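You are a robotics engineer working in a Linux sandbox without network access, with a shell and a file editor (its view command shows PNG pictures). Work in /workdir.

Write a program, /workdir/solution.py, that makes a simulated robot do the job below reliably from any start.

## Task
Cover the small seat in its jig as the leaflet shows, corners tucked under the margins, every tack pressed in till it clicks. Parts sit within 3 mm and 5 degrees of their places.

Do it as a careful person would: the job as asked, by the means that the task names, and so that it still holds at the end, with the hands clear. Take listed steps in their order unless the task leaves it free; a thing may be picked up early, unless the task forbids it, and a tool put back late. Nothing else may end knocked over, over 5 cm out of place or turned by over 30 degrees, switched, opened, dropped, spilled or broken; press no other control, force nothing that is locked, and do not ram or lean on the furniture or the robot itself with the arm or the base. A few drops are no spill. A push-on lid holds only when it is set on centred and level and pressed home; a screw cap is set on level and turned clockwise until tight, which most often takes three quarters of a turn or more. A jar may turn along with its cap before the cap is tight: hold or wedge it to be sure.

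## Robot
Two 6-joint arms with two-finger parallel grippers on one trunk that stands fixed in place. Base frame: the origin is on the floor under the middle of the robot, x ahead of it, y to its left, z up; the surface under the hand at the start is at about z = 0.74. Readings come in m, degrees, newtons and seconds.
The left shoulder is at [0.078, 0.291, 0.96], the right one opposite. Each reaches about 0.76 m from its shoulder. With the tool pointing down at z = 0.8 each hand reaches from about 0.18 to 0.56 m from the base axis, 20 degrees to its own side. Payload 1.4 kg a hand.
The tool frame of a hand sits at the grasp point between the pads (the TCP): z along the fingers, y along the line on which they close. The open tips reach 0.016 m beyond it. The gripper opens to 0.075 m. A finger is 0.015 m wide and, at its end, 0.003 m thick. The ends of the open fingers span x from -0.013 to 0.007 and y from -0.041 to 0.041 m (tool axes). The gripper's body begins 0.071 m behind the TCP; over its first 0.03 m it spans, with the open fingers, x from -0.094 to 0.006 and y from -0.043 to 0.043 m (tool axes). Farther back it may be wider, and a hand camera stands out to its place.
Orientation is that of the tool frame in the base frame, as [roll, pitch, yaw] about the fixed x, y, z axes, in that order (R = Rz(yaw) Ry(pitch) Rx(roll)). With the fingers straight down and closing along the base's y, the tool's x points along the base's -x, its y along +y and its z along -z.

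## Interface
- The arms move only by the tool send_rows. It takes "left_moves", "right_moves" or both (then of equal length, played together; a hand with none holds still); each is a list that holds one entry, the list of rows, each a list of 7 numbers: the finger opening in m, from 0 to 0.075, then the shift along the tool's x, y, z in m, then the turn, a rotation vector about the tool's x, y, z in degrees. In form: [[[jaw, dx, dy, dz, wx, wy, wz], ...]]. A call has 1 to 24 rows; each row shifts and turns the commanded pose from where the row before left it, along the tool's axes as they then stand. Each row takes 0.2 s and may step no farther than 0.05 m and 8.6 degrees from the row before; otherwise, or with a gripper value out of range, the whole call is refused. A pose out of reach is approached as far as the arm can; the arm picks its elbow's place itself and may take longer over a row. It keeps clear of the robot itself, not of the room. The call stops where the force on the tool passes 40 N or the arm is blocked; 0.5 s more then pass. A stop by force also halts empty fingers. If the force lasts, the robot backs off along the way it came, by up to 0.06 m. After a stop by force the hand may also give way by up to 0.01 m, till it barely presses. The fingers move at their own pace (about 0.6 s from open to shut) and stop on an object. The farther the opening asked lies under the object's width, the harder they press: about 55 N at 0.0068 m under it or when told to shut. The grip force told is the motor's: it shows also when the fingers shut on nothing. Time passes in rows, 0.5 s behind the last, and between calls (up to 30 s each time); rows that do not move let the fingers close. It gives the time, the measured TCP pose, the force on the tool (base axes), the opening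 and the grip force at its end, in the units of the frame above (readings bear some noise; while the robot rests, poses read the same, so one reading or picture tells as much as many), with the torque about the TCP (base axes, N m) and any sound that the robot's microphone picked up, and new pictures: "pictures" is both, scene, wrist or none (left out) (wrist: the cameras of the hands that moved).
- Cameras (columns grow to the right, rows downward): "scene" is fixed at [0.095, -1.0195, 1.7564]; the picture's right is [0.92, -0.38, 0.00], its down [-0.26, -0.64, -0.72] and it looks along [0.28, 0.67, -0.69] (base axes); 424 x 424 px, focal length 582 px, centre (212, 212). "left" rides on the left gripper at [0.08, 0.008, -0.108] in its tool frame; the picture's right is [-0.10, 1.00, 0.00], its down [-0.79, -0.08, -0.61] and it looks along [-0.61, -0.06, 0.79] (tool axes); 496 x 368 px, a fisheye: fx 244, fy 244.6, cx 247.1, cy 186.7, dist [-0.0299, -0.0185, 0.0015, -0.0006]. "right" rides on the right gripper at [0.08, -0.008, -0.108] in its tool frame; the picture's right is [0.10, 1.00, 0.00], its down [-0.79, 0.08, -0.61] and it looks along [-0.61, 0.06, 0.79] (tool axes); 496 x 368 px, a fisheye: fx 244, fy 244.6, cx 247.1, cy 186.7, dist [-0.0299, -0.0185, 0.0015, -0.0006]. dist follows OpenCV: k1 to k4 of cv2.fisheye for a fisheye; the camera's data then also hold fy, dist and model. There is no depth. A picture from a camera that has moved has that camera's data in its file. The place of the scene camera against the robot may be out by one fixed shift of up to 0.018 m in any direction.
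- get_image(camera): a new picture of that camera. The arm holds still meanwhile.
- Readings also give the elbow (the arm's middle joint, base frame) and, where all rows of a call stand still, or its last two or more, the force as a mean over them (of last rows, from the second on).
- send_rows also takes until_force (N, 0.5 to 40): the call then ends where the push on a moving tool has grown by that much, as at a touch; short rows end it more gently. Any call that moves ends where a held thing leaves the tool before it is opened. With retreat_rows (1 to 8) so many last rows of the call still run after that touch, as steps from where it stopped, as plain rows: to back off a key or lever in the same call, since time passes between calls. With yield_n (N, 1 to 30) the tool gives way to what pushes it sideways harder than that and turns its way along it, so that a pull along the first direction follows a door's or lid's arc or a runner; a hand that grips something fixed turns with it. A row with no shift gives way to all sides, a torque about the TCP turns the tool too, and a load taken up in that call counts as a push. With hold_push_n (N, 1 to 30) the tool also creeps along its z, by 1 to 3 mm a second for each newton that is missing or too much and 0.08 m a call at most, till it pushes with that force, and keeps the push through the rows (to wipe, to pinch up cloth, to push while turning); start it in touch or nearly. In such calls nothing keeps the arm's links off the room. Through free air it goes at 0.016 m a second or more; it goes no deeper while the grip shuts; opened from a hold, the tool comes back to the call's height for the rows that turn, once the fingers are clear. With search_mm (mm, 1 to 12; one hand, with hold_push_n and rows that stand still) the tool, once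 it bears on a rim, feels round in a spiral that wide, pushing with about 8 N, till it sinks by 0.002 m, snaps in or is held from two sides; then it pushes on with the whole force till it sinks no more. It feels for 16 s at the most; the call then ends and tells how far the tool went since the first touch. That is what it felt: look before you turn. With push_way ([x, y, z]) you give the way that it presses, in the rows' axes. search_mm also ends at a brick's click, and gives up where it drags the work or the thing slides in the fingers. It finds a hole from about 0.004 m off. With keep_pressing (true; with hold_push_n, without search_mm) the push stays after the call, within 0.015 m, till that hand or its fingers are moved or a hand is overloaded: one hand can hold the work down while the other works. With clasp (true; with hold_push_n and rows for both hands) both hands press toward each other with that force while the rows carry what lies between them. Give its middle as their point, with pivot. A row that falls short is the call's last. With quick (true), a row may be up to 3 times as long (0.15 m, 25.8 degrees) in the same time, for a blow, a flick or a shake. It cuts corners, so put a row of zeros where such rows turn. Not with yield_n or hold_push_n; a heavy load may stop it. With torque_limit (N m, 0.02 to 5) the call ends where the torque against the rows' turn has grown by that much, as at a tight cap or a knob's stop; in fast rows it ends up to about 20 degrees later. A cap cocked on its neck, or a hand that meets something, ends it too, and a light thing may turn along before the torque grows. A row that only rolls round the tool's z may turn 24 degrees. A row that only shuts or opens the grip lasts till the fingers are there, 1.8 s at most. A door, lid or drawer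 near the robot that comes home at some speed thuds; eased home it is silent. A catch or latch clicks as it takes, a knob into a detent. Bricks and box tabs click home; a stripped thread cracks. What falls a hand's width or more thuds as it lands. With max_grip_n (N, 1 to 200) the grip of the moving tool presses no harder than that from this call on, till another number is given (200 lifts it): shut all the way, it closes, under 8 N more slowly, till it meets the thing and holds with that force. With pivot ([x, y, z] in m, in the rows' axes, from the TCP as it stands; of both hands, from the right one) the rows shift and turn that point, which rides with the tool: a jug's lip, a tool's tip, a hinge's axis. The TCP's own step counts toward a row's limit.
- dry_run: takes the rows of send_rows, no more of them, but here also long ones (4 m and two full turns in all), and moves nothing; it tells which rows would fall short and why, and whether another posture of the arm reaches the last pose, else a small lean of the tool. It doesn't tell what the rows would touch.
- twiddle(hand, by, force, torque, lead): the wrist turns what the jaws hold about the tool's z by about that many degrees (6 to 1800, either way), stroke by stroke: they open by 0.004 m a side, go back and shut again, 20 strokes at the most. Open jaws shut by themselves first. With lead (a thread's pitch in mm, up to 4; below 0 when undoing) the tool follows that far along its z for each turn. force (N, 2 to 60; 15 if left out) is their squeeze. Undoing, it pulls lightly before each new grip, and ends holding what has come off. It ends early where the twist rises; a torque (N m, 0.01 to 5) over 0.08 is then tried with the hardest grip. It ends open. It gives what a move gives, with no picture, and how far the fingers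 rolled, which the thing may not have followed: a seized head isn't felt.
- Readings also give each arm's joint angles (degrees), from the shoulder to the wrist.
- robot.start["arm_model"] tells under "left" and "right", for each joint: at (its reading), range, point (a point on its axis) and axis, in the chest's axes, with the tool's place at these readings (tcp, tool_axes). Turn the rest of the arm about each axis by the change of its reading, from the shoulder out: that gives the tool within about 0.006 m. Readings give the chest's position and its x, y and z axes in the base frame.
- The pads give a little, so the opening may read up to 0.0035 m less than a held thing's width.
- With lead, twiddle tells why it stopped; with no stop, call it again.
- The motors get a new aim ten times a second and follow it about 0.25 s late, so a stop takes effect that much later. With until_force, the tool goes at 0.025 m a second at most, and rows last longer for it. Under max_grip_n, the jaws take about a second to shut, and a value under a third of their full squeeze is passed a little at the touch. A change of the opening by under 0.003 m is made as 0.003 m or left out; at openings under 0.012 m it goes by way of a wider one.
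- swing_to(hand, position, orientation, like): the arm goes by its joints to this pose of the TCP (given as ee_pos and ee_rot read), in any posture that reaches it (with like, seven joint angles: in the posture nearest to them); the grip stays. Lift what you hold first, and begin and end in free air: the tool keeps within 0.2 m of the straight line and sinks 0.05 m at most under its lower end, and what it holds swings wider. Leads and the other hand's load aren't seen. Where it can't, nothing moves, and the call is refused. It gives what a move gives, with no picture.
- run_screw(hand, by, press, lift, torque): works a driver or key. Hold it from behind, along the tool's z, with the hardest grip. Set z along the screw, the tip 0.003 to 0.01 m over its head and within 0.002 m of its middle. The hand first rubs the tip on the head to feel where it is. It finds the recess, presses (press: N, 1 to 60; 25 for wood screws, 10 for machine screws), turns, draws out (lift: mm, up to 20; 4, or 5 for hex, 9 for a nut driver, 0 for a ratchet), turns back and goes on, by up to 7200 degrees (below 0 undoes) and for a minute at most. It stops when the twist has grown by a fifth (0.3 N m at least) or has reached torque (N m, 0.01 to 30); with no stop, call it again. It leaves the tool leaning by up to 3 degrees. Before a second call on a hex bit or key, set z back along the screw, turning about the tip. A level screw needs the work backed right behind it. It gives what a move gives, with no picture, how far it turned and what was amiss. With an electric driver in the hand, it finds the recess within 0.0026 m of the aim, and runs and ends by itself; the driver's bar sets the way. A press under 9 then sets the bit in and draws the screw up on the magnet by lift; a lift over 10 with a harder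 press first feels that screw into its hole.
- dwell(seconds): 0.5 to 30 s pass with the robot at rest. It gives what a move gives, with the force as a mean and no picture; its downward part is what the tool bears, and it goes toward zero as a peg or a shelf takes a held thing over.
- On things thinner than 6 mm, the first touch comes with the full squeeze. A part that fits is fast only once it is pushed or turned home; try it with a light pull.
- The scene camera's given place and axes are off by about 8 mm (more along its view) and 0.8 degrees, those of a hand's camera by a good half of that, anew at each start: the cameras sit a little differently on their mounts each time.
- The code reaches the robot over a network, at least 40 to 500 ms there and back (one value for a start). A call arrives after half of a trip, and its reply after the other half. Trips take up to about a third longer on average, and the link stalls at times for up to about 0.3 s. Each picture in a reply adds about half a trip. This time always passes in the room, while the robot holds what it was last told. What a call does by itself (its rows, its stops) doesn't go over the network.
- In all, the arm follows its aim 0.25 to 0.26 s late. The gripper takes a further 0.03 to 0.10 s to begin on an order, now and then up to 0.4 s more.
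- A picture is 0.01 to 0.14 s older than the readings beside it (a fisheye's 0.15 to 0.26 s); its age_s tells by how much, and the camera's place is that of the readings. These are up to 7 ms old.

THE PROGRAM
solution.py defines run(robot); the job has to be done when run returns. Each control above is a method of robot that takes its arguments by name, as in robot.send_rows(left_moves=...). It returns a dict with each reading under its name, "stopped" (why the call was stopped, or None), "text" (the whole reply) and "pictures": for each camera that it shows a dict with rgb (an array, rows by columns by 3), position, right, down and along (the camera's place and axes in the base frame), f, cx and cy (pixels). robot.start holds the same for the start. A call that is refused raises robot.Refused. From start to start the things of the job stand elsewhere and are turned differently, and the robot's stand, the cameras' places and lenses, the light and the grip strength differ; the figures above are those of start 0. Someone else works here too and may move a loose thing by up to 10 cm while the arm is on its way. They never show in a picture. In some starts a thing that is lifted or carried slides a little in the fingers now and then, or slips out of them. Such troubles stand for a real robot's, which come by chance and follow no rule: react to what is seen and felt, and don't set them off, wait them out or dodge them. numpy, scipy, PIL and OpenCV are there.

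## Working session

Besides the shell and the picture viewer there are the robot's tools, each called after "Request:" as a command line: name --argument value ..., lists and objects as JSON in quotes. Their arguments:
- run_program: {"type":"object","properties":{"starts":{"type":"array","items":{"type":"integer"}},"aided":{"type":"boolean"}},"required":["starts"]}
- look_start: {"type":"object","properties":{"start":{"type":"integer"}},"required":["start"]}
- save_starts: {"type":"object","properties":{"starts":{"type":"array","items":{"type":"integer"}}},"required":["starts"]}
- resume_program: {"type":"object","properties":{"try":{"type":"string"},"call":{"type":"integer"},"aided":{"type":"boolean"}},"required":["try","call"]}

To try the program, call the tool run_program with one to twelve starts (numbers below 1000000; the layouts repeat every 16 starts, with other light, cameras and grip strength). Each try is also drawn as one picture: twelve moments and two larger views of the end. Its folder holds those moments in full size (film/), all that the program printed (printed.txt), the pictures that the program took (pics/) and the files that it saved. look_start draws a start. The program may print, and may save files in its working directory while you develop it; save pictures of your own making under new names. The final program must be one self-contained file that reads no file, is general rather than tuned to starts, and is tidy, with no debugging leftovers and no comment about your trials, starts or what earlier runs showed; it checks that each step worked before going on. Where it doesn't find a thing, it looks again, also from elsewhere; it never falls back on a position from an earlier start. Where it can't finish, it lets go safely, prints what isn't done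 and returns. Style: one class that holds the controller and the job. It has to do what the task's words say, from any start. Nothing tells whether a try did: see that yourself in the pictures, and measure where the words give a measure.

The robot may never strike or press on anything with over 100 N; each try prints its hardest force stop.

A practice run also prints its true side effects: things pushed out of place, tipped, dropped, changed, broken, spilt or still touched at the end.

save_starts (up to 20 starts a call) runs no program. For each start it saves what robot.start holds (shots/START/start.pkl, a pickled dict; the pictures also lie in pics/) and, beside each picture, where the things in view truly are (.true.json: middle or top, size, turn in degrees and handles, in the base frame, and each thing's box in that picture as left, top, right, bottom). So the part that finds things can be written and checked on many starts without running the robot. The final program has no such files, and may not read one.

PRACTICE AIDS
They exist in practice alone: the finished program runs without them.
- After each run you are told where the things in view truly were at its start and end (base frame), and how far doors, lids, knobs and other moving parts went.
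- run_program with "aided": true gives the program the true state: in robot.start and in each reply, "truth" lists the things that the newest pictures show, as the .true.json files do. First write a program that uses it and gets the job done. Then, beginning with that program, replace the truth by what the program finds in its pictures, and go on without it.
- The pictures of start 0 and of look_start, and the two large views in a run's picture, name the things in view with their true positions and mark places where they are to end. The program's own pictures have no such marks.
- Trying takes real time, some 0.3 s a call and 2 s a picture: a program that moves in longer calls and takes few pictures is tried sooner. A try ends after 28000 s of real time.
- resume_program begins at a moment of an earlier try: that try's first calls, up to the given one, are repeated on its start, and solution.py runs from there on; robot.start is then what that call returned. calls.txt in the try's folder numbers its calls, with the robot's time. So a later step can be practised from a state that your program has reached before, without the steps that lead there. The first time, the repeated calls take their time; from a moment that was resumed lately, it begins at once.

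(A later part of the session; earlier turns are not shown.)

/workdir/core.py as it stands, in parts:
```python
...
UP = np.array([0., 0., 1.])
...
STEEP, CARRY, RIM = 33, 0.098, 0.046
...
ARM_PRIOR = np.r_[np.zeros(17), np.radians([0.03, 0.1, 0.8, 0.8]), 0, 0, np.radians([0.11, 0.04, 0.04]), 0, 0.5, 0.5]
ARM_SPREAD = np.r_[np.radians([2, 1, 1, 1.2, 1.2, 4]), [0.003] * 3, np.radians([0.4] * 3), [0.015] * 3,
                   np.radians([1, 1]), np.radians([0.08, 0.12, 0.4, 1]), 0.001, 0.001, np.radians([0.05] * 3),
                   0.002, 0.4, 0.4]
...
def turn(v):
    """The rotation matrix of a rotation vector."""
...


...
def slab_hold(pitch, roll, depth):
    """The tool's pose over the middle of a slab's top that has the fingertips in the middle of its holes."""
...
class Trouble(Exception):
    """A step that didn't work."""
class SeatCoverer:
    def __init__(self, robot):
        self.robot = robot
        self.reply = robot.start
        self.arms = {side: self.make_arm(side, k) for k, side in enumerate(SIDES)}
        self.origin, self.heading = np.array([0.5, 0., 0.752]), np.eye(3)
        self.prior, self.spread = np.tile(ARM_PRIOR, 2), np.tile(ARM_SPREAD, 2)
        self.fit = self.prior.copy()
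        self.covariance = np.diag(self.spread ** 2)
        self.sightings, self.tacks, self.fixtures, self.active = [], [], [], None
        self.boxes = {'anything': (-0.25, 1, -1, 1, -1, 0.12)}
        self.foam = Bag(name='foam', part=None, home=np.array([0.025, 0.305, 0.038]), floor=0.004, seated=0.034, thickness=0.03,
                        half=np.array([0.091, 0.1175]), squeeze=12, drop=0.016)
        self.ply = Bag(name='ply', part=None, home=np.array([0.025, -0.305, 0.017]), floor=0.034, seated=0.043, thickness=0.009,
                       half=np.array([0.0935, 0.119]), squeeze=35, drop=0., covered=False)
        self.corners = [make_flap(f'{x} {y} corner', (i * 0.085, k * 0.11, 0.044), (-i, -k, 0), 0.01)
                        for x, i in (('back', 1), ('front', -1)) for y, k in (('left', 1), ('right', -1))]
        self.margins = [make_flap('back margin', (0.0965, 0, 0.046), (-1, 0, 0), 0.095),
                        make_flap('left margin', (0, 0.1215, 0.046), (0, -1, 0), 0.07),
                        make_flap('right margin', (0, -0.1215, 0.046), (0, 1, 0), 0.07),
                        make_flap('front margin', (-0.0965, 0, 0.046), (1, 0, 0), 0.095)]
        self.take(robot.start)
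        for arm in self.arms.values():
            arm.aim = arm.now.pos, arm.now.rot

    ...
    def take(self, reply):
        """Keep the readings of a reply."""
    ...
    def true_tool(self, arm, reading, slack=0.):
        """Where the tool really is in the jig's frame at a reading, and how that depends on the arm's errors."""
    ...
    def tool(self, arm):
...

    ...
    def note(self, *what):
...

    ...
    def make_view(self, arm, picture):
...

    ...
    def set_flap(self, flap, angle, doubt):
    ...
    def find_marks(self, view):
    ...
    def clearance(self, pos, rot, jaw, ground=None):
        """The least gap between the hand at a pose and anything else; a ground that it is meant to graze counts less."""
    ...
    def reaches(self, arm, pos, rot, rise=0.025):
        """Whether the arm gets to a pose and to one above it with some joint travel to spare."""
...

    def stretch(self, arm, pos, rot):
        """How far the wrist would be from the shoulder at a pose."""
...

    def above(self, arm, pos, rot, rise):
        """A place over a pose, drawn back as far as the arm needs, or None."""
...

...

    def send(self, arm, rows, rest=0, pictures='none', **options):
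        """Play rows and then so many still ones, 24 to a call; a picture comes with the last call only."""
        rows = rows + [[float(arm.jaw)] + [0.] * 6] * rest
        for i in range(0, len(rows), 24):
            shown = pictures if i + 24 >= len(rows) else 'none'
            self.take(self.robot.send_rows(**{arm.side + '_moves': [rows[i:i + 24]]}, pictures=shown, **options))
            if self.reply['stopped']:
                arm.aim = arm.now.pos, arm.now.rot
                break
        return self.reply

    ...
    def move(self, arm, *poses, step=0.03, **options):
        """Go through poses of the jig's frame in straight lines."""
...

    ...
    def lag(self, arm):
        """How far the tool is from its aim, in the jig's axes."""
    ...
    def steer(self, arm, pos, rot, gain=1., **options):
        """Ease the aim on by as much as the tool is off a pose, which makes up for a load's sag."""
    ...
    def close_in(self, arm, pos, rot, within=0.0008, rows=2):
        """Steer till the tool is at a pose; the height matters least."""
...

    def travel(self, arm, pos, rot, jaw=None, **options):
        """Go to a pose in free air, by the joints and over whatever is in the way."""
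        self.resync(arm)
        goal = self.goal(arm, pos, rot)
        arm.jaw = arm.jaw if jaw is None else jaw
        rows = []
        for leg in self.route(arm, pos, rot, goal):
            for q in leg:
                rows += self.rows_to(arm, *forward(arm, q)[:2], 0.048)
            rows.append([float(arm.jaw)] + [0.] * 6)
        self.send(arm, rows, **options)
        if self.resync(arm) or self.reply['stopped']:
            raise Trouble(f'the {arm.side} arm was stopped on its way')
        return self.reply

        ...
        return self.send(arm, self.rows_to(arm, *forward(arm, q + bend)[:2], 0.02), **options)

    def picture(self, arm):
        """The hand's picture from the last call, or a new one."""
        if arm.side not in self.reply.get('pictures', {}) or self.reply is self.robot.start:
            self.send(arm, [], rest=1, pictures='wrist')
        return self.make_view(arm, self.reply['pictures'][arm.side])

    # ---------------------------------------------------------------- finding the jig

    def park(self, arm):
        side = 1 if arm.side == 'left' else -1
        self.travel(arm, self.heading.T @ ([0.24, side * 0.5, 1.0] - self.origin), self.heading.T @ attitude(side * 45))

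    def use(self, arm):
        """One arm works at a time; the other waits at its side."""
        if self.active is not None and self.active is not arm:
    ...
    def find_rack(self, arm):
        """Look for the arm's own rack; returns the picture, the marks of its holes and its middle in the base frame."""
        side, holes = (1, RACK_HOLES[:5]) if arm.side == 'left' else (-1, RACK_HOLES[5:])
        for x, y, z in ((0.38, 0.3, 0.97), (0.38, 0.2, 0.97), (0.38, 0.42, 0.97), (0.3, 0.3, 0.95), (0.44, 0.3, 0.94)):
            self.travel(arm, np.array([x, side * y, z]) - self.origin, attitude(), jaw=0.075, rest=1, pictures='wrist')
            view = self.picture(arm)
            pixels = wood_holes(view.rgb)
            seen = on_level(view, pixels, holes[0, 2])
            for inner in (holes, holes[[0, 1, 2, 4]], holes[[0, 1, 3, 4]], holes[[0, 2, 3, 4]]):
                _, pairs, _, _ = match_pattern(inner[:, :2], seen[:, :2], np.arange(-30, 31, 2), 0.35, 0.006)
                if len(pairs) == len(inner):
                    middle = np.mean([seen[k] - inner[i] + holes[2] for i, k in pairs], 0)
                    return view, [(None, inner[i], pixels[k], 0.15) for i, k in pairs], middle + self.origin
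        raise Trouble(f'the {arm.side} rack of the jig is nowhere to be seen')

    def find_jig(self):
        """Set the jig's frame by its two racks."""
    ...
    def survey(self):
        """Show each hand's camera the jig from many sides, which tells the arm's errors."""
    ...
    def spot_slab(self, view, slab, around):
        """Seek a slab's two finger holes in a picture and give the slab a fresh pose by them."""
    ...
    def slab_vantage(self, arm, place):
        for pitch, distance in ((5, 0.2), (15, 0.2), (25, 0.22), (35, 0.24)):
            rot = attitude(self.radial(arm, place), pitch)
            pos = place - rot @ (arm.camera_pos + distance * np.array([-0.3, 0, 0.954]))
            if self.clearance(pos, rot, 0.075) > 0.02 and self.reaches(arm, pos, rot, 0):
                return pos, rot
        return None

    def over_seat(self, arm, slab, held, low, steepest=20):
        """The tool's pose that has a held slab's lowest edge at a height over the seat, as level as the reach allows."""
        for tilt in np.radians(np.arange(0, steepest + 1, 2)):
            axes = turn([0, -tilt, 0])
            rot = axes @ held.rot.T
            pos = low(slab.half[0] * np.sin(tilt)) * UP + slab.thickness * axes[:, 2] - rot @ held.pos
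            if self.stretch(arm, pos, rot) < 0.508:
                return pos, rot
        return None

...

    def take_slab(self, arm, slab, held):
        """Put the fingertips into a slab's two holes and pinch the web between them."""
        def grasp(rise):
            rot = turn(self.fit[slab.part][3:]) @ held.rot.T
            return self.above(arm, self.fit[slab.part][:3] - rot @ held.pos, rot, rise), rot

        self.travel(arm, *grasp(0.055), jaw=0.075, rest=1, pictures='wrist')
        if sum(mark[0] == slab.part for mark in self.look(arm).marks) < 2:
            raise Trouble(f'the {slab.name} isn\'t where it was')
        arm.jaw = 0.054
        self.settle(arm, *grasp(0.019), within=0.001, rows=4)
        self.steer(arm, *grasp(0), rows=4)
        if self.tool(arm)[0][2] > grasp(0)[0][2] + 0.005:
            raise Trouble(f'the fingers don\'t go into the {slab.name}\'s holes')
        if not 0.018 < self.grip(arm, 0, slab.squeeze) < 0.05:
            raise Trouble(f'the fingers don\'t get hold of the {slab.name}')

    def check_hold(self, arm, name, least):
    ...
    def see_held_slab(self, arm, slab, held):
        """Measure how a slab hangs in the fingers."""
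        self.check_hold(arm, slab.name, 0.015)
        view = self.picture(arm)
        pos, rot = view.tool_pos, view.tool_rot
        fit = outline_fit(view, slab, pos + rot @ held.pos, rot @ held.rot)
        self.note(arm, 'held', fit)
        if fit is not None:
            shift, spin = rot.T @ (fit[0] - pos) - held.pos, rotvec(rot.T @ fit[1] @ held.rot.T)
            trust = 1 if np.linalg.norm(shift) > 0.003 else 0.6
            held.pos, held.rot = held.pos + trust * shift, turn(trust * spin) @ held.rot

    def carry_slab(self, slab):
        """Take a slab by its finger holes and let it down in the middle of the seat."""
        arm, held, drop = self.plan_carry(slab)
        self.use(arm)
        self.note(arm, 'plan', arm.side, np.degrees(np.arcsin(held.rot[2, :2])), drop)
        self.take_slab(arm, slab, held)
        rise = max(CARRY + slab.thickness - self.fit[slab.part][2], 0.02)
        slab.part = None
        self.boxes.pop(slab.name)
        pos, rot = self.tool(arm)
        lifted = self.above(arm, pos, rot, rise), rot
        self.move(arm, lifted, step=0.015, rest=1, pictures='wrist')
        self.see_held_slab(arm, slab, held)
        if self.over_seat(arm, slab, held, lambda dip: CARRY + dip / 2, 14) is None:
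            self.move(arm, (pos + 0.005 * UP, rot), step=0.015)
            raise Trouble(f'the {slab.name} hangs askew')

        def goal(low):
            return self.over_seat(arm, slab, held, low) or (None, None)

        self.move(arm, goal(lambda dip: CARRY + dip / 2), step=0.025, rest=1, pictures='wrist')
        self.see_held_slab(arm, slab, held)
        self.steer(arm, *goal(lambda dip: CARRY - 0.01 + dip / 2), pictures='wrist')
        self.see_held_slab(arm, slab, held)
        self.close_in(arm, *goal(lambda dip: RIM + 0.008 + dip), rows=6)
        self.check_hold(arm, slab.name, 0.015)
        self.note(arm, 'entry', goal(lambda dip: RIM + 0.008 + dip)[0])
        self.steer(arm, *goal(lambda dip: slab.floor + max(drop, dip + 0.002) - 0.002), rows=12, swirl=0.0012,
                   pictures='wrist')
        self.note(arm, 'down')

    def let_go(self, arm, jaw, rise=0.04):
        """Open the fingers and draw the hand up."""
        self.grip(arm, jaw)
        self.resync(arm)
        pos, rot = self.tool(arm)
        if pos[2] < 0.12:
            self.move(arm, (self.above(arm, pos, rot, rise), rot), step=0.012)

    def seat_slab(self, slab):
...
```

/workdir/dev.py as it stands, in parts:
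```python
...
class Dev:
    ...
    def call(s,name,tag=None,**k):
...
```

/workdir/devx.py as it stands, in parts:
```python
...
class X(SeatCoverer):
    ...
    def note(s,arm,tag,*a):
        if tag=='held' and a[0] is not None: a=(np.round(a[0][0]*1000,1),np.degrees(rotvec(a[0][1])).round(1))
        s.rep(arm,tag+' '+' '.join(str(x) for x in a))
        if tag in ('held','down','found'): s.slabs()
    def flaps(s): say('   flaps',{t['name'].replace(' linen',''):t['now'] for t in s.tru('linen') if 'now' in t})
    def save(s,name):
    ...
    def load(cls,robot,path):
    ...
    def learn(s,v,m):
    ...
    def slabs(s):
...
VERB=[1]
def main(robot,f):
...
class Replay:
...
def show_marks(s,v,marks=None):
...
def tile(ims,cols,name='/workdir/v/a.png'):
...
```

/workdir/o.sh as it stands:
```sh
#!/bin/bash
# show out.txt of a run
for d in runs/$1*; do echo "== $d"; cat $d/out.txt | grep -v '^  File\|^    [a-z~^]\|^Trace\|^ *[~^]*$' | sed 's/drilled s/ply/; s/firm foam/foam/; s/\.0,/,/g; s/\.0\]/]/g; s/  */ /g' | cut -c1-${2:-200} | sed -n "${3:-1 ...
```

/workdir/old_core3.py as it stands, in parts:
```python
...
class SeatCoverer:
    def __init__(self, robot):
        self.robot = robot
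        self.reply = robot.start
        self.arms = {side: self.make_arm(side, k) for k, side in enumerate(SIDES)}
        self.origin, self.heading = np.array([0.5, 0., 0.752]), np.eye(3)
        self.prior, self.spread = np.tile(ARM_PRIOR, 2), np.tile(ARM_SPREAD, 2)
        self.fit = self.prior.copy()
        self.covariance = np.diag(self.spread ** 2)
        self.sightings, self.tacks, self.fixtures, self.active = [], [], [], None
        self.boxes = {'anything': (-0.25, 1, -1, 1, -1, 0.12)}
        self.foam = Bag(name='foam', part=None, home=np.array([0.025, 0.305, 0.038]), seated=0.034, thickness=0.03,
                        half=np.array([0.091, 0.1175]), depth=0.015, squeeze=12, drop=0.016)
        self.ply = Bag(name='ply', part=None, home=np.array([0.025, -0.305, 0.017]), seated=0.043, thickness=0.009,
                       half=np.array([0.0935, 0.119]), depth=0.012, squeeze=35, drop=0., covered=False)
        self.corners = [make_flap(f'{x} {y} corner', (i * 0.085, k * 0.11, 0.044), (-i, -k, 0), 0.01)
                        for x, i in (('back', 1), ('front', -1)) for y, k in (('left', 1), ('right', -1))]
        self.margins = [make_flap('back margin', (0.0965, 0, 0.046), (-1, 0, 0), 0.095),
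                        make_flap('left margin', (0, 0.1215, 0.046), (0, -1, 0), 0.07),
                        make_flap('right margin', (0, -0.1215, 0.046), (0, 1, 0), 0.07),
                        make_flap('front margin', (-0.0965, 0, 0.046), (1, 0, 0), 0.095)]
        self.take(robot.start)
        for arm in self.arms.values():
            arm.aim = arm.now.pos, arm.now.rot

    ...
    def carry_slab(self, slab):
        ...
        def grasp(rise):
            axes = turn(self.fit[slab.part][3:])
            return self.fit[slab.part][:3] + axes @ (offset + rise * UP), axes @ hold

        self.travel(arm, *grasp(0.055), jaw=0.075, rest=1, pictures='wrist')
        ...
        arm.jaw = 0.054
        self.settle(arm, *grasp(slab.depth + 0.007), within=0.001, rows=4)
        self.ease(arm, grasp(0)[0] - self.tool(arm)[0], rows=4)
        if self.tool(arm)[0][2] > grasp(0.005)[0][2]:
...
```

```bash
cd /workdir; ./o.sh 021 200 46,70; cat > t19.py <<'E'
from devx import *
import devx,core
rp=Replay('020_start3'); s=X.load(rp,'runs/020_start3/foam.pkl'); devx.OUT=sys.stdout
a=s.arms['right']; r=rp.log[74-25][2]; s.take(r); v=s.make_view(a,r['pictures']['right'])
for f in s.corners+s.margins: s.set_flap(f,-47,9)
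s.ply.part=None
print(s.spot_slab(v,s.ply,np.array([0,0,0.043])), s.fit[s.ply.part])
m=s.find_marks(v); print([(str(k[0]),k[1]) for k in m]); s.learn(v,m); print(s.fit[s.ply.part])
tile([show_marks(s,v,m),show_marks(s,v)],2)
E
python3 t19.py
```

```text
== runs/021_start4
#113 plan right [25. 0.] 0.0 t 353.1 p [ 2.8 5.6 113.9] lag [-1. -1.8 -3.7] F [ 0.3759 -0.9103 -0.7 ] w 0.0751 0.0
#120 held [ 17. -303.4 88.7] [ 0.7 3.6 -0.1] t 374.0 p [ 13. -303.9 90.6] lag [ -7.6 1.8 -18.5] F [ 0.5971 -0.1159 -2.3 ] w 0.0296 32.9
 truth [('foam', [-1, 0, 19], -90, 0), ('ply', [18, -302, 82], -90, 3)] {'back right corner': -59.9}
#121 held [-8.1 -2.4 94.7] [0.1 2.1 0. ] t 377.8 p [-12.5 -2.9 97.9] lag [ -8.1 -2. -10.9] F [ 0.0761 -0.9023 -1.8 ] w 0.0296 33.1
 truth [('foam', [-1, 0, 19], -90, 0), ('ply', [-8, -3, 91], -90, 2)] {'front margin': -37.6, 'right margin': 29.4}
#122 held [-0.4 -0.2 94. ] [-0.5 0.5 -0.3] t 380.5 p [-5.1 -0.7 97.2] lag [ -8.7 -2.3 -13.3] F [-1.2969 0.1345 -2. ] w 0.0296 33.3
 truth [('foam', [-1, 0, 19], -90, 0), ('ply', [0, -2, 90], -90, 1)] {'front margin': -37.6, 'right margin': 29.4}
#123 entry [-0.0047 -0.0005 0.0659] t 384.1 p [-4.8 0. 67.7] lag [ -8.7 -2.2 -11.5] F [ 0.6078 0.284 -1.9 ] w 0.0296 32.7
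#124 down t 388.6 p [-3. 1.3 53.2] lag [-6.5 -1.4 -4.4] F [-0.7104 -0.3813 1.2 ] w 0.0286 31.6
 truth [('foam', [0, 1, 19], -90, 0), ('ply', [2, 1, 45], -90, 3)] {'front margin': -40.1, 'right margin': 93.0}
#127 found [ 0.0014 0.0015 0.0493 -0.0523 -0.0005 -0.0021] t 393.7 p [ -9. 7. 124.3] lag [-1.7 -1.5 -3. ] F [3.52 0.7067 0.3 ] w 0.0745 0.0
 truth [('foam', [0, 1, 19], -90, 0), ('ply', [2, 1, 45], -90, 3)] {'front margin': -40.1, 'right margin': 93.0}
#127 plan right [25. 0.] 0.0 t 393.7 p [ -9. 7. 124.3] lag [-1.7 -1.5 -3. ] F [3.52 0.7067 0.3 ] w 0.0745 0.0
#134 held [-7.8 -0.7 89.5] [-3.5 2.3 -0.3] t 411.7 p [-12.2 -0.6 92.2] lag [ -8.3 -3. -16.1] F [-0.0867 0.5025 -2.2 ] w 0.0303 30.3
 truth [('foam', [-2, 1, 19], -90, 0), ('ply', [-8, -2, 85], -90, 4)] {'front margin': -40.1, 'right margin': 93.0}
#135 held [-7. -2.1 92.7] [-0.5 2.6 -0.4] t 413.0 p [-11.6 -2.1 95.6] lag [ -6.8 -2. -13.7] F [ 1.6207 0.7572 -2.4 ] w 0.0303 30.7
 truth [('foam', [-2, 1, 19], -90, 0), ('ply', [-7, -3, 88], -90, 3)] {'front margin': -40.1, 'right margin': 93.0}
#136 held [-2.2 -1.2 96.4] [0.1 0.3 0.1] t 415.8 p [-7. -1.2 99.2] lag [ -9. -3.1 -14.2] F [-1.3155 -0.5653 -1.8 ] w 0.0303 29.7
 truth [('foam', [-2, 1, 19], -90, 0), ('ply', [-2, -3, 93], -90, 0)] {'front margin': -40.1, 'right margin': 93.0}
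#139 entry [-0.0049 0. 0.0658] t 424.4 p [-4.5 -0.3 66. ] lag [ -9.6 -3.2 -13. ] F [ 1.6914 -0.3451 -1.5 ] w 0.0299 34.8
#140 down t 429.0 p [-2.7 2. 53.3] lag [-7.4 -1. -5.4] F [-1.4154 -0.5626 -0.1 ] w 0.0286 32.4
 truth [('foam', [0, 2, 19], -90, 0), ('ply', [1, 2, 45], -90, 3)] {'front margin': -40.2, 'right margin': 93.0}
#143 found [ 0.0012 0.0024 0.0493 -0.0523 0.0016 0.0019] t 433.9 p [ -8.2 8. 125. ] lag [-1.1 -0.8 -2.5] F [-0.8103 -0.3786 -0.2 ] w 0.0748 0.1
 truth [('foam', [0, 2, 19], -90, 0), ('ply', [1, 2, 45], -90, 3)] {'front margin': -40.2, 'right margin': 93.0}
#143 plan right [25. 0.] 0.0 t 433.9 p [ -8.2 8. 125. ] lag [-1.1 -0.8 -2.5] F [-0.8103 -0.3786 -0.2 ] w 0.0748 0.1
True [ 0.0098  0.0023  0.049   0.      0.     -0.0019]
[('hand', array([0.005 , 0.0385, 0.0165])), ('hand', array([ 0.005 , -0.0385,  0.0165])), ('slice(208, 214, None)', array([ 0.076, -0.06 ,  0.   ])), ('slice(208, 214, None)', array([0.076, 0.   , 0.   ])), ('slice(208, 214, None)', array([0.076, 0.06 , 0.   ])), ('slice(208, 214, None)', array([-0.076,  0.   ,  0.   ])), ('slice(208, 214, None)', array([-0.076,  0.06 ,  0.   ])), ('slice(208, 214, None)', array([ 0.03 , -0.101,  0.   ])), ('slice(208, 214, None)', array([-0.03 ,  0.101,  0.   ])), ('slice(208, 214, None)', array([-0.03 , -0.101,  0.   ])), ('slice(208, 214, None)', array([0.   , 0.029, 0.   ])), ('slice(208, 214, None)', array([ 0.   , -0.029,  0.   ]))]
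   look right 12 12 jump [ 0.4 -0.4  0.2]
[ 0.0099  0.0017  0.0498  0.011  -0.0207  0.0009]
```

View /workdir/v/a.png

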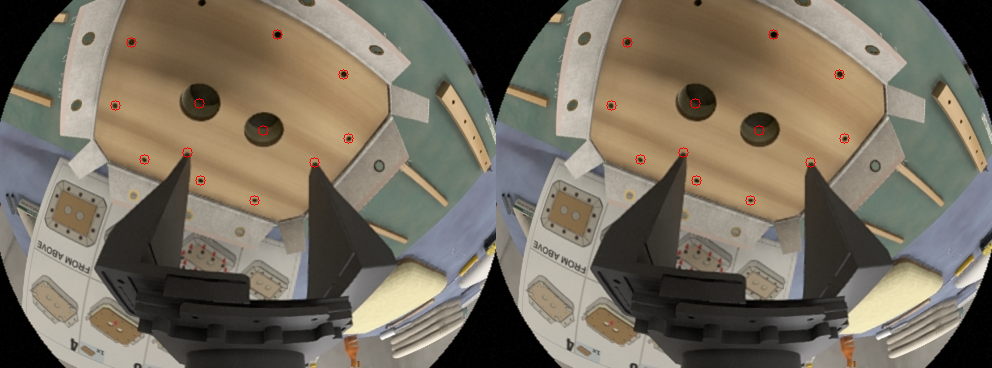

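```bash
cd /workdir; python3 lg.py 020_start3 46 53 q; cat >> t19.py <<'E'
for i in (74,76,78):
    r=rp.log[i-25][2]; p=r['pictures'].get('right')
    if p: print({k:v for k,v in p.items() if k!='rgb'}, r['right_ee_pos'])
print(np.array(rp.log[74-25][1]['right_moves'][0]))
E
python3 t19.py | tail -14
```

```text
46 r 19 jaw 0.0 [ 9.9 -1.  18.5] | 203.0 [508.7, -125.9, 803.6] [177.1, 28.0, 176.6] F [-0.4, -0.3, -2.8] w 0.0285 32.6 [22.3, 40.1, 0.0, 93.4, 19.8, 99.2, 22.9] ['right']
47 r 1 jaw 0.053 [0. 0. 0.] | 204.1 [511.0, -124.7, 806.1] [176.8, 28.7, 176.4] F [1.2, 0.9, 0.2] w 0.0524 0.0 [22.4, 39.8, 0.0, 93.4, 19.3, 99.2, 22.9] []
48 r 3 jaw 0.053 [-12.9   3.2 -33.3] | 205.4 [509.8, -122.7, 843.7] [176.8, 28.3, 176.5] F [-0.6, -0.7, -0.5] w 0.0524 0.0 [22.6, 36.3, 0.0, 89.9, 26.7, 99.1, 23.0] []
49 r 15 jaw 0.075 [-12.9  15.  -26.1] | 209.2 [513.9, -110.0, 880.9] [179.3, 7.2, -160.9] F [-4.1, -1.9, -0.8] w 0.0744 0.0 [22.3, 64.4, 0.0, 27.7, 80.6, 89.7, 3.2] ['right']
50 r 14 jaw 0.075 [  3.8 -13.7  11.8] | 213.0 [514.8, -119.8, 862.3] [176.5, 28.2, 176.7] F [2.5, 1.4, -0.2] w 0.0744 0.1 [22.6, 36.1, 0.0, 85.8, 31.0, 98.7, 22.8] ['right']
51 r 1 jaw 0.053 [0. 0. 0.] | 214.4 [515.3, -121.3, 862.7] [176.7, 28.3, 176.5] F [2.6, 1.3, 0.1] w 0.0527 0.1 [22.5, 36.0, 0.0, 85.8, 31.1, 98.9, 22.9] []
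52 r 4 jaw 0.053 [-17.8   3.5 -35. ] | 215.8 [513.9, -120.0, 900.7] [176.5, 28.0, 176.7] F [-1.2, -0.7, -0.9] w 0.0527 0.0 [22.6, 33.9, 0.0, 80.2, 39.0, 98.7, 23.0] []
53 r 6 jaw 0.075 [ 4.9  6.1 13.3] | 217.7 [515.5, -111.6, 893.2] [179.0, 17.9, -161.0] F [-1.5, -1.2, 0.7] w 0.0747 0.1 [22.2, 45.6, 0.0, 60.2, 56.2, 90.0, 3.0] ['right']
 [ 0.075  -0.0047  0.0024 -0.0005 -0.1126  1.66   -1.7187]
 [ 0.075  -0.0042  0.002  -0.001  -0.1577  1.6587 -1.6994]
 [ 0.075  -0.0036  0.0016 -0.0014 -0.2028  1.6559 -1.6802]
 [ 0.075  -0.0029  0.0012 -0.0018 -0.248   1.6517 -1.661 ]
 [ 0.075  -0.0022  0.0009 -0.0022 -0.2932  1.646  -1.6418]
 [ 0.075  -0.0015  0.0007 -0.0025 -0.3383  1.6388 -1.6226]
 [ 0.075  -0.0007  0.0005 -0.0027 -0.3833  1.6301 -1.6034]
 [ 0.075   0.0001  0.0003 -0.0029 -0.4281  1.62   -1.5842]
 [ 0.075   0.001   0.0002 -0.0031 -0.4728  1.6084 -1.5651]
 [ 0.075   0.0018  0.0001 -0.0032 -0.5171  1.5953 -1.5459]
 [ 0.075   0.0027  0.0001 -0.0032 -0.5611  1.5808 -1.5269]
 [ 0.075   0.0036  0.0002 -0.0032 -0.6047  1.5648 -1.5078]
 [ 0.075   0.      0.      0.      0.      0.      0.    ]
 [ 0.075   0.      0.      0.      0.      0.      0.    ]]
```

```bash
cd /workdir; python3 t19.py | grep age | cut -c1-420; python3 - <<'E'
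from devx import *
import devx
devx.OUT=sys.stdout
rp=Replay('020_start3'); s=X.load(rp,'runs/020_start3/foam.pkl')
a=s.arms['right']
print(np.array([v.reading.q for v in s.sightings if v.side=='right']).round(2))
for c in (49,53):
    r=rp.log[c][2]; s.take(r); v=s.make_view(a,r['pictures']['right']); print(a.now.q.round(2))
    p,R,J=s.true_tool(a,a.now); print(np.sqrt(np.diag(J@s.covariance[a.params,a.params]@J.T)))
print((s.fit[a.params]-ARM_PRIOR)/ARM_SPREAD)
E
```

```text
{'position': array([ 0.4291, -0.1489,  0.9784]), 'right': array([-0.4185,  0.9082, -0.0009]), 'down': array([0.6419, 0.2966, 0.707 ]), 'along': array([ 0.6424,  0.2954, -0.7072]), 'f': 244.0, 'cx': 247.1, 'cy': 186.7, 'fy': 244.6, 'dist': array([-0.0299, -0.0185,  0.0015, -0.0006]), 'model': 'fisheye', 'age_s': 0.191} [0.5139, -0.11, 0.8809]
{'position': array([ 0.4154, -0.1561,  0.972 ]), 'right': array([-0.4177,  0.9085, -0.0144]), 'down': array([0.5079, 0.2467, 0.8253]), 'along': array([ 0.7533,  0.3374, -0.5645]), 'f': 244.0, 'cx': 247.1, 'cy': 186.7, 'fy': 244.6, 'dist': array([-0.0299, -0.0185,  0.0015, -0.0006]), 'model': 'fisheye', 'age_s': 0.213} [0.5155, -0.1116, 0.8932]
[[ 0.    0.35  1.43  1.34  1.57  0.  ]
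 [-0.3   0.69  1.28  1.07  1.56 -0.27]
 [-0.34  0.57  1.67  0.88  1.58 -0.31]
 [-0.35  0.41  1.84  0.73  1.69  0.73]
 [-0.3   0.42  1.82  0.86  1.49 -1.48]
 [-0.34  0.5   1.73  0.46  1.43 -0.28]
 [-0.06  0.66  1.58  1.11  1.67 -0.35]
 [ 0.05  0.33  1.79  0.88  1.45 -0.77]
 [ 0.2   0.22  1.87  0.62  1.4  -0.33]
 [ 0.27  0.27  1.96  0.2   1.46 -0.09]
 [ 0.38  1.08  0.6   1.33  1.56  0.06]]
[0.39 1.12 0.48 1.41 1.57 0.06]
[0.0005 0.0004 0.0005 0.0016 0.0023 0.0027]
[0.39 0.8  1.05 0.98 1.57 0.05]
[0.0004 0.0004 0.0005 0.0016 0.0021 0.0027]
[-0.0319 -0.0183 -0.0256  1.5867 -0.179  -0.5566 -0.306  -0.6668 -0.0114 -0.7389 -0.4938  1.0068 -0.0104  0.0804 -0.0271 -0.0451 -0.9159  0.4247 -0.4038  0.1393  1.36   -0.9483  0.2337  0.3393
 -0.1688 -0.1449  0.6993  0.3308  0.3674]
```

```bash
cd /workdir; python3 - <<'E'
import re
s=open('core.py').read()
a=s.index("    def over_seat("); b=s.index("    def take_slab(")
s=s[:a]+'''    def slab_pose(self, arm, slab, held, place, least=0., steepest=20):
        """The tool's pose that has a held slab's lowest edge at a place's height, as level as the reach allows."""
        for tilt in np.radians(np.arange(0, steepest + 1, 2)):
            axes = turn([0, -tilt, 0])
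            rot = axes @ held.rot.T
            pos = place + max(slab.half[0] * np.sin(tilt), least) * UP + slab.thickness * axes[:, 2] - rot @ held.pos
            if self.stretch(arm, pos, rot) < 0.508:
                return pos, rot
        return None, None

    def plan_carry(self, slab, place, drop):
        """The arm, the slab's pose in its tool's axes and how far the slab is to drop at a place; or None."""
        middle, axes = self.fit[slab.part][:3], turn(self.fit[slab.part][3:])
        ways = [(abs(pitch - 25) / 6 + abs(roll) / 4 + tilt / 4 + more / 0.008 + (arm is not self.active) / 2,
                 arm.side, pitch, roll, tilt, drop + more)
                for arm in self.arms.values() for pitch in (0, 10, 18, 25, 28, 31, 33)
                for roll in range(-6, 7, 3) for tilt in (0, 4, 8, 10) for more in (0, 0.008)]
        for _, side, pitch, roll, tilt, fall in sorted(ways):
            arm, (offset, rot) = self.arms[side], slab_hold(pitch, roll, slab.depth)
            held = Bag(pos=-rot.T @ offset, rot=rot.T)
            poses = [(middle + axes @ offset, axes @ rot), self.slab_pose(arm, slab, held, place, fall, tilt),
                     self.slab_pose(arm, slab, held, np.r_[place[:2], CARRY], 0, tilt + 8)]
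            if all(pos is not None and self.reaches(arm, pos, rot, 0) and self.clearance(pos, rot, None) > 0.002
                   for pos, rot in poses):
                return arm, held, fall
        return None

'''+s[b:]
a=s.index("    def carry_slab("); b=s.index("    def let_go(")
s=s[:a]+'''    def carry_slab(self, slab):
        """Take a slab by its finger holes and let it down in the seat, or first where the other arm can get at it."""
        for place, drop in ((slab.floor * UP, slab.drop), (slab.halfway, 0.002)):
            plan = self.plan_carry(slab, place, drop)
            if plan is not None and np.linalg.norm(self.fit[slab.part][:2] - slab.halfway[:2]) + place[2] > 0.:
                break
        else:
            raise Trouble(f'neither arm can carry the {slab.name} from where it lies')
        arm, held, drop = plan
        self.use(arm)
        self.note(arm, 'plan', arm.side, np.degrees(np.arcsin(held.rot[2, :2])), drop, place)
        self.take_slab(arm, slab, held)
        rise = max(CARRY + slab.thickness - self.fit[slab.part][2], 0.02)
        slab.part = None
        self.boxes.pop(slab.name)
        pos, rot = self.tool(arm)
        self.move(arm, (self.above(arm, pos, rot, rise), rot), step=0.015)
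        self.see_held_slab(arm, slab, held)

        def over(height, least=0.):
            return self.slab_pose(arm, slab, held, np.r_[place[:2], height], least)

        across = over(CARRY - self.lag(arm)[2] - 0.004)
        if across[0] is None:
            self.move(arm, (pos + 0.005 * UP, rot), step=0.015)
            raise Trouble(f'the {slab.name} hangs askew')
        self.move(arm, across, step=0.025)
        self.see_held_slab(arm, slab, held)
        self.steer(arm, *over(CARRY - 0.012))
        self.see_held_slab(arm, slab, held)
        self.close_in(arm, *over(RIM + 0.008), rows=6)
        self.check_hold(arm, slab.name, 0.015)
        self.note(arm, 'entry', over(RIM + 0.008)[0])
        self.steer(arm, *over(place[2] - 0.001, drop), rows=12, swirl=0.0012)
        self.note(arm, 'down')

'''+s[b:]
s=s.replace("""            plan = self.plan_carry(slab, place, drop)
            if plan is not None and np.linalg.norm(self.fit[slab.part][:2] - slab.halfway[:2]) + place[2] > 0.:
""","""            plan = self.plan_carry(slab, place, drop)
            if plan is not None:
""")
s=s.replace("squeeze=12, drop=0.016)","depth=0.014, squeeze=12, drop=0.016,\n                        halfway=np.array([0.007, 0.272, 0.008]))").replace("squeeze=35, drop=0., covered=False)","depth=0.012, squeeze=35, drop=0.,\n                       halfway=np.array([0.007, -0.272, 0.008]), covered=False)")
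s=s.replace("grasp(0.019)","grasp(slab.depth + 0.007)")
a=s.index("    def picture(self"); b=s.index("    # ---------------------------------------------------------------- finding the jig")
s=s[:a]+'''    def picture(self, arm):
        """A picture from the hand's camera, taken once the arm is at rest."""
        for _ in range(3):
            before = arm.now.q
            self.send(arm, [], rest=1, pictures='wrist')
            if np.abs(arm.now.q - before).max() < np.radians(0.25):
                break
        return self.make_view(arm, self.reply['pictures'][arm.side])

'''+s[b:]
s=s.replace(", rest=1, pictures='wrist')\n            view",")\n            view").replace(", jaw=0.075, rest=1, pictures='wrist')",", jaw=0.075)")
s=s.replace("""        self.check_hold(arm, slab.name, 0.015)
        view = self.picture(arm)""","""        self.check_hold(arm, slab.name, 0.015)
        view = self.picture(arm)""")
s=s.replace("""            if self.clearance(pos, rot, 0.075) > 0.02 and self.reaches(arm, pos, rot, 0):""","""            if self.clearance(pos, rot, 0.075) > 0.02 and self.stretch(arm, pos, rot) < 0.5 and self.reaches(arm, pos, rot, 0):""")
s=s.replace("rows.append([float(arm.jaw)] + [0.] * 6)\n        self.send(arm, rows, **options)","rows.append([float(arm.jaw)] + [0.] * 6)\n        self.send(arm, rows, rest=1)").replace("def travel(self, arm, pos, rot, jaw=None, **options):","def travel(self, arm, pos, rot, jaw=None):")
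s=s.replace('''    def send(self, arm, rows, rest=0, pictures='none', **options):
        """Play rows and then so many still ones, 24 to a call; a picture comes with the last call only."""''','''    def send(self, arm, rows, rest=0, **options):
        """Play rows and then so many still ones, 24 to a call."""''').replace('''            shown = pictures if i + 24 >= len(rows) else 'none'
''','').replace(", pictures=shown, **options))",", **options))")
open('core.py','w').write(s)
print([l for l in s.split('\n') if 'pictures' in l])
d=open('devx.py').read()
d=d.replace("if tag in ('held','down','found'): s.slabs()","if tag=='down': s.picture(arm)\n        if tag in ('held','down','found'): s.slabs()")
open('devx.py','w').write(d)
E
cat > solution.py <<'E'
import sys; sys.path.insert(0,'/workdir')
from devx import *
def job(r):
    s=X(r); s.find_jig(); VERB[0]=0
    s.survey()
    s.save('surveyed')
    s.seat_slab(s.foam); s.foam.part=None; s.save('foam')
    s.seat_slab(s.ply); s.save('ply')
def run(robot): main(robot,job)
E
```

```text
["        model, picture = start['arm_model'][side], start['pictures'][side]", "            self.send(arm, [], rest=1, pictures='wrist')", "        return self.make_view(arm, self.reply['pictures'][arm.side])"]
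```

Request:
run_program --starts '[3,4,14]' --aided true

```text
start 3: the program ran to its end; ended at 207 s after 96 calls; force stops 0; side effects: none; picture: runs/022_start3/film.png
truly, at the start (base frame, m): firm foam slab middle [0.535, 0.175, 0.775], turned -90.0 degrees; drilled seat ply middle [0.535, -0.435, 0.765], turned -90.0 degrees; press tack middle [0.33, -0.166, 0.76], turned 52.0 degrees; press tack middle [0.374, -0.131, 0.76], turned -82.0 degrees; press tack middle [0.285, 0.162, 0.748], turned -13.0 degrees; press tack middle [0.285, 0.109, 0.748], turned -24.0 degrees; press tack middle [0.355, 0.33, 0.751], turned 99.0 degrees; press tack middle [0.367, -0.309, 0.76], turned -89.0 degrees; press tack middle [0.279, -0.404, 0.751], turned -179.0 degrees; press tack middle [0.366, -0.599, 0.748], turned -126.0 degrees; press tack middle [0.382, -0.561, 0.76], turned -53.0 degrees; press tack middle [0.324, -0.459, 0.76], turned -16.0 degrees; front right linen corner middle [0.418, -0.247, 0.811], turned to -35.1 degrees (shut -60.0, open 93.0); front linen margin middle [0.403, -0.13, 0.812], turned to -35.1 degrees (shut -60.0, open 93.0); front left linen corner middle [0.418, -0.013, 0.811], turned to -35.1 degrees (shut -60.0, open 93.0); right linen margin middle [0.51, -0.261, 0.812], turned to -35.1 degrees (shut -60.0, open 93.0)
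truly, at the end (base frame, m): firm foam slab middle [0.512, -0.128, 0.771], turned -90.0 degrees; drilled seat ply middle [0.512, -0.128, 0.79], turned -90.0 degrees; press tack middle [0.333, -0.168, 0.76], turned -34.0 degrees; press tack middle [0.378, -0.13, 0.76], turned 5.0 degrees; press tack middle [0.285, 0.109, 0.748], turned -24.0 degrees; press tack middle [0.355, 0.33, 0.751], turned 99.0 degrees; press tack middle [0.37, -0.309, 0.76], turned -3.0 degrees; press tack middle [0.279, -0.404, 0.751], turned -179.0 degrees; press tack middle [0.366, -0.599, 0.748], turned -126.0 degrees; press tack middle [0.385, -0.559, 0.76], turned 34.0 degrees; press tack middle [0.323, -0.462, 0.76], turned -102.0 degrees; sewn linen cover middle [0.511, -0.129, 0.774], turned -90.0 degrees; front linen margin middle [0.404, -0.129, 0.812], turned to -38.6 degrees (shut -60.0, open 93.0); back linen margin middle [0.618, -0.129, 0.812], turned to -35.8 degrees (shut -60.0, open 93.0); covering jig middle [0.48, -0.13, 0.753], turned -90.0 degrees; left linen margin middle [0.511, 0.003, 0.812], turned to -35.3 degrees (shut -60.0, open 93.0)
truly, parts that move: front right linen corner turns from -60 (shut) to 93 (open) degrees: -35.1 at the start, -35.3 to -35.1 on the way, -35.3 at the end; front linen margin turns from -60 (shut) to 93 (open) degrees: -35.1 at the start, -38.6 to -35.1 on the way, -38.6 at the end; front left linen corner turns from -60 (shut) to 93 (open) degrees: -35.1 at the start, -35.1 to -35.1 on the way, -35.1 at the end; right linen margin turns from -60 (shut) to 93 (open) degrees: -35.1 at the start, -35.2 to -35.1 on the way, -35.2 at the end; back right linen corner turns from -60 (shut) to 93 (open) degrees: -35.1 at the start, -35.2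 to -35.1 on the way, -35.2 at the end; yellow air stapler magazine slide slides from 0 (shut) to 110 (open) mm: 0 at the start, 0 to 0 on the way, 0 at the end; yellow air stapler trigger turns from 0 (shut) to 14 (open) degrees: -0 at the start, -0 to -0 on the way, -0 at the end; left linen margin turns from -60 (shut) to 93 (open) degrees: -35.1 at the start, -35.3 to -35.1 on the way, -35.3 at the end

start 4: the program ran to its end; ended at 253 s after 109 calls; force stops 0; side effects: none; picture: runs/022_start4/film.png
truly, at the start (base frame, m): firm foam slab middle [0.535, 0.125, 0.775], turned -90.0 degrees; drilled seat ply middle [0.535, -0.485, 0.765], turned -90.0 degrees; press tack middle [0.32, -0.176, 0.76], turned -106.0 degrees; press tack middle [0.399, 0.132, 0.76], turned -9.0 degrees; press tack middle [0.289, 0.084, 0.75], turned -172.0 degrees; press tack middle [0.408, 0.06, 0.76], turned 91.0 degrees; press tack middle [0.325, 0.142, 0.76], turned 0.0 degrees; press tack middle [0.306, -0.581, 0.76], turned -5.0 degrees; press tack middle [0.398, -0.58, 0.76], turned 86.0 degrees; press tack middle [0.288, -0.302, 0.748], turned -103.0 degrees; press tack middle [0.285, -0.495, 0.751], turned 137.0 degrees; press tack middle [0.369, -0.322, 0.76], turned -56.0 degrees; front left linen corner middle [0.418, -0.063, 0.811], turned to -35.1 degrees (shut -60.0, open 93.0); left linen margin middle [0.51, -0.049, 0.812], turned to -35.1 degrees (shut -60.0, open 93.0); front right linen corner middle [0.418, -0.297, 0.811], turned to -35.1 degrees (shut -60.0, open 93.0); front linen margin middle [0.403, -0.18, 0.812], turned to -35.1 degrees (shut -60.0, open 93.0)
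truly, at the end (base frame, m): firm foam slab middle [0.511, -0.178, 0.771], turned -90.0 degrees; drilled seat ply middle [0.51, -0.179, 0.79], turned -90.0 degrees; press tack middle [0.324, -0.177, 0.76], turned -19.0 degrees; press tack middle [0.399, 0.135, 0.76], turned 78.0 degrees; press tack middle [0.289, 0.086, 0.749], turned 143.0 degrees; press tack middle [0.412, 0.06, 0.76], turned 4.0 degrees; press tack middle [0.325, 0.145, 0.76], turned 87.0 degrees; press tack middle [0.306, -0.577, 0.76], turned 82.0 degrees; press tack middle [0.401, -0.58, 0.76], turned 0.0 degrees; press tack middle [0.288, -0.302, 0.748], turned -103.0 degrees; press tack middle [0.372, -0.32, 0.76], turned 31.0 degrees; sewn linen cover middle [0.51, -0.179, 0.774], turned -90.0 degrees; front linen margin middle [0.4, -0.179, 0.808], turned to -53.0 degrees (shut -60.0, open 93.0); back linen margin middle [0.617, -0.179, 0.812], turned to -35.3 degrees (shut -60.0, open 93.0); covering jig middle [0.48, -0.18, 0.753], turned -90.0 degrees; left linen margin middle [0.51, -0.048, 0.812], turned to -35.0 degrees (shut -60.0, open 93.0)
truly, parts that move: front left linen corner turns from -60 (shut) to 93 (open) degrees: -35.1 at the start, -35.2 to -35.1 on the way, -35.2 at the end; left linen margin turns from -60 (shut) to 93 (open) degrees: -35.1 at the start, -35.1 to -34.9 on the way, -35 at the end; front right linen corner turns from -60 (shut) to 93 (open) degrees: -35.1 at the start, -36 to -35.1 on the way, -36 at the end; front linen margin turns from -60 (shut) to 93 (open) degrees: -35.1 at the start, -53 to -35.1 on the way, -53 at the end; yellow air stapler magazine slide slides from 0 (shut) to 110 (open) mm: 0 at the start, 0 to 0 on the way, 0 at the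 end; right linen margin turns from -60 (shut) to 93 (open) degrees: -35.1 at the start, -35.2 to -35.1 on the way, -35.2 at the end; yellow air stapler trigger turns from 0 (shut) to 14 (open) degrees: -0 at the start, -0 to -0 on the way, -0 at the end; back right linen corner turns from -60 (shut) to 93 (open) degrees: -35.1 at the start, -35.2 to -35.1 on the way, -35.2 at the end

start 14: the program ran to its end; ended at 243 s after 111 calls; force stops 0; side effects: none; picture: runs/022_start14/film.png
truly, at the start (base frame, m): firm foam slab middle [0.485, 0.325, 0.775], turned -90.0 degrees; drilled seat ply middle [0.485, -0.285, 0.765], turned -90.0 degrees; press tack middle [0.235, 0.408, 0.748], turned -126.0 degrees; press tack middle [0.301, 0.188, 0.76], turned 25.0 degrees; press tack middle [0.258, 0.161, 0.76], turned -115.0 degrees; press tack middle [0.272, 0.244, 0.76], turned 56.0 degrees; press tack middle [0.294, 0.362, 0.76], turned 170.0 degrees; press tack middle [0.232, -0.104, 0.748], turned 86.0 degrees; press tack middle [0.233, -0.006, 0.748], turned -110.0 degrees; press tack middle [0.282, -0.12, 0.76], turned -53.0 degrees; press tack middle [0.27, -0.271, 0.76], turned 78.0 degrees; press tack middle [0.349, -0.168, 0.76], turned 81.0 degrees; front linen margin middle [0.354, 0.02, 0.812], turned to -35.1 degrees (shut -60.0, open 93.0); front right linen corner middle [0.368, -0.097, 0.811], turned to -35.1 degrees (shut -60.0, open 93.0); front left linen corner middle [0.368, 0.137, 0.811], turned to -35.1 degrees (shut -60.0, open 93.0); left linen margin middle [0.46, 0.151, 0.812], turned to -35.1 degrees (shut -60.0, open 93.0)
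truly, at the end (base frame, m): firm foam slab middle [0.461, 0.022, 0.771], turned -90.0 degrees; drilled seat ply middle [0.461, 0.021, 0.79], turned -90.0 degrees; press tack middle [0.235, 0.408, 0.748], turned -126.0 degrees; press tack middle [0.301, 0.188, 0.76], turned 25.0 degrees; press tack middle [0.272, 0.244, 0.76], turned 56.0 degrees; press tack middle [0.294, 0.362, 0.76], turned 170.0 degrees; press tack middle [0.232, -0.104, 0.748], turned 86.0 degrees; press tack middle [0.233, -0.006, 0.748], turned -110.0 degrees; press tack middle [0.282, -0.12, 0.76], turned -53.0 degrees; press tack middle [0.27, -0.271, 0.76], turned 78.0 degrees; press tack middle [0.349, -0.168, 0.76], turned 81.0 degrees; front linen margin middle [0.354, 0.021, 0.812], turned to -35.3 degrees (shut -60.0, open 93.0); sewn linen cover middle [0.461, 0.021, 0.774], turned -90.0 degrees; covering jig middle [0.43, 0.02, 0.753], turned -90.0 degrees; back linen margin middle [0.568, 0.021, 0.812], turned to -35.5 degrees (shut -60.0, open 93.0); right linen margin middle [0.461, -0.11, 0.812], turned to -35.6 degrees (shut -60.0, open 93.0)
truly, parts that move: front linen margin turns from -60 (shut) to 93 (open) degrees: -35.1 at the start, -35.3 to -35.1 on the way, -35.3 at the end; front right linen corner turns from -60 (shut) to 93 (open) degrees: -35.1 at the start, -35.4 to -35.1 on the way, -35.4 at the end; front left linen corner turns from -60 (shut) to 93 (open) degrees: -35.1 at the start, -35.5 to -35.1 on the way, -35.4 at the end; left linen margin turns from -60 (shut) to 93 (open) degrees: -35.1 at the start, -35.7 to -35.1 on the way, -35.6 at the end; back left linen corner turns from -60 (shut) to 93 (open) degrees: -35.1 at the start, -35.2 to -35.1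 on the way, -35.2 at the end; right linen margin turns from -60 (shut) to 93 (open) degrees: -35.1 at the start, -35.6 to -35.1 on the way, -35.6 at the end; back right linen corner turns from -60 (shut) to 93 (open) degrees: -35.1 at the start, -35.3 to -35.1 on the way, -35.3 at the end; back linen margin turns from -60 (shut) to 93 (open) degrees: -35.1 at the start, -35.5 to -35.1 on the way, -35.5 at the end
```

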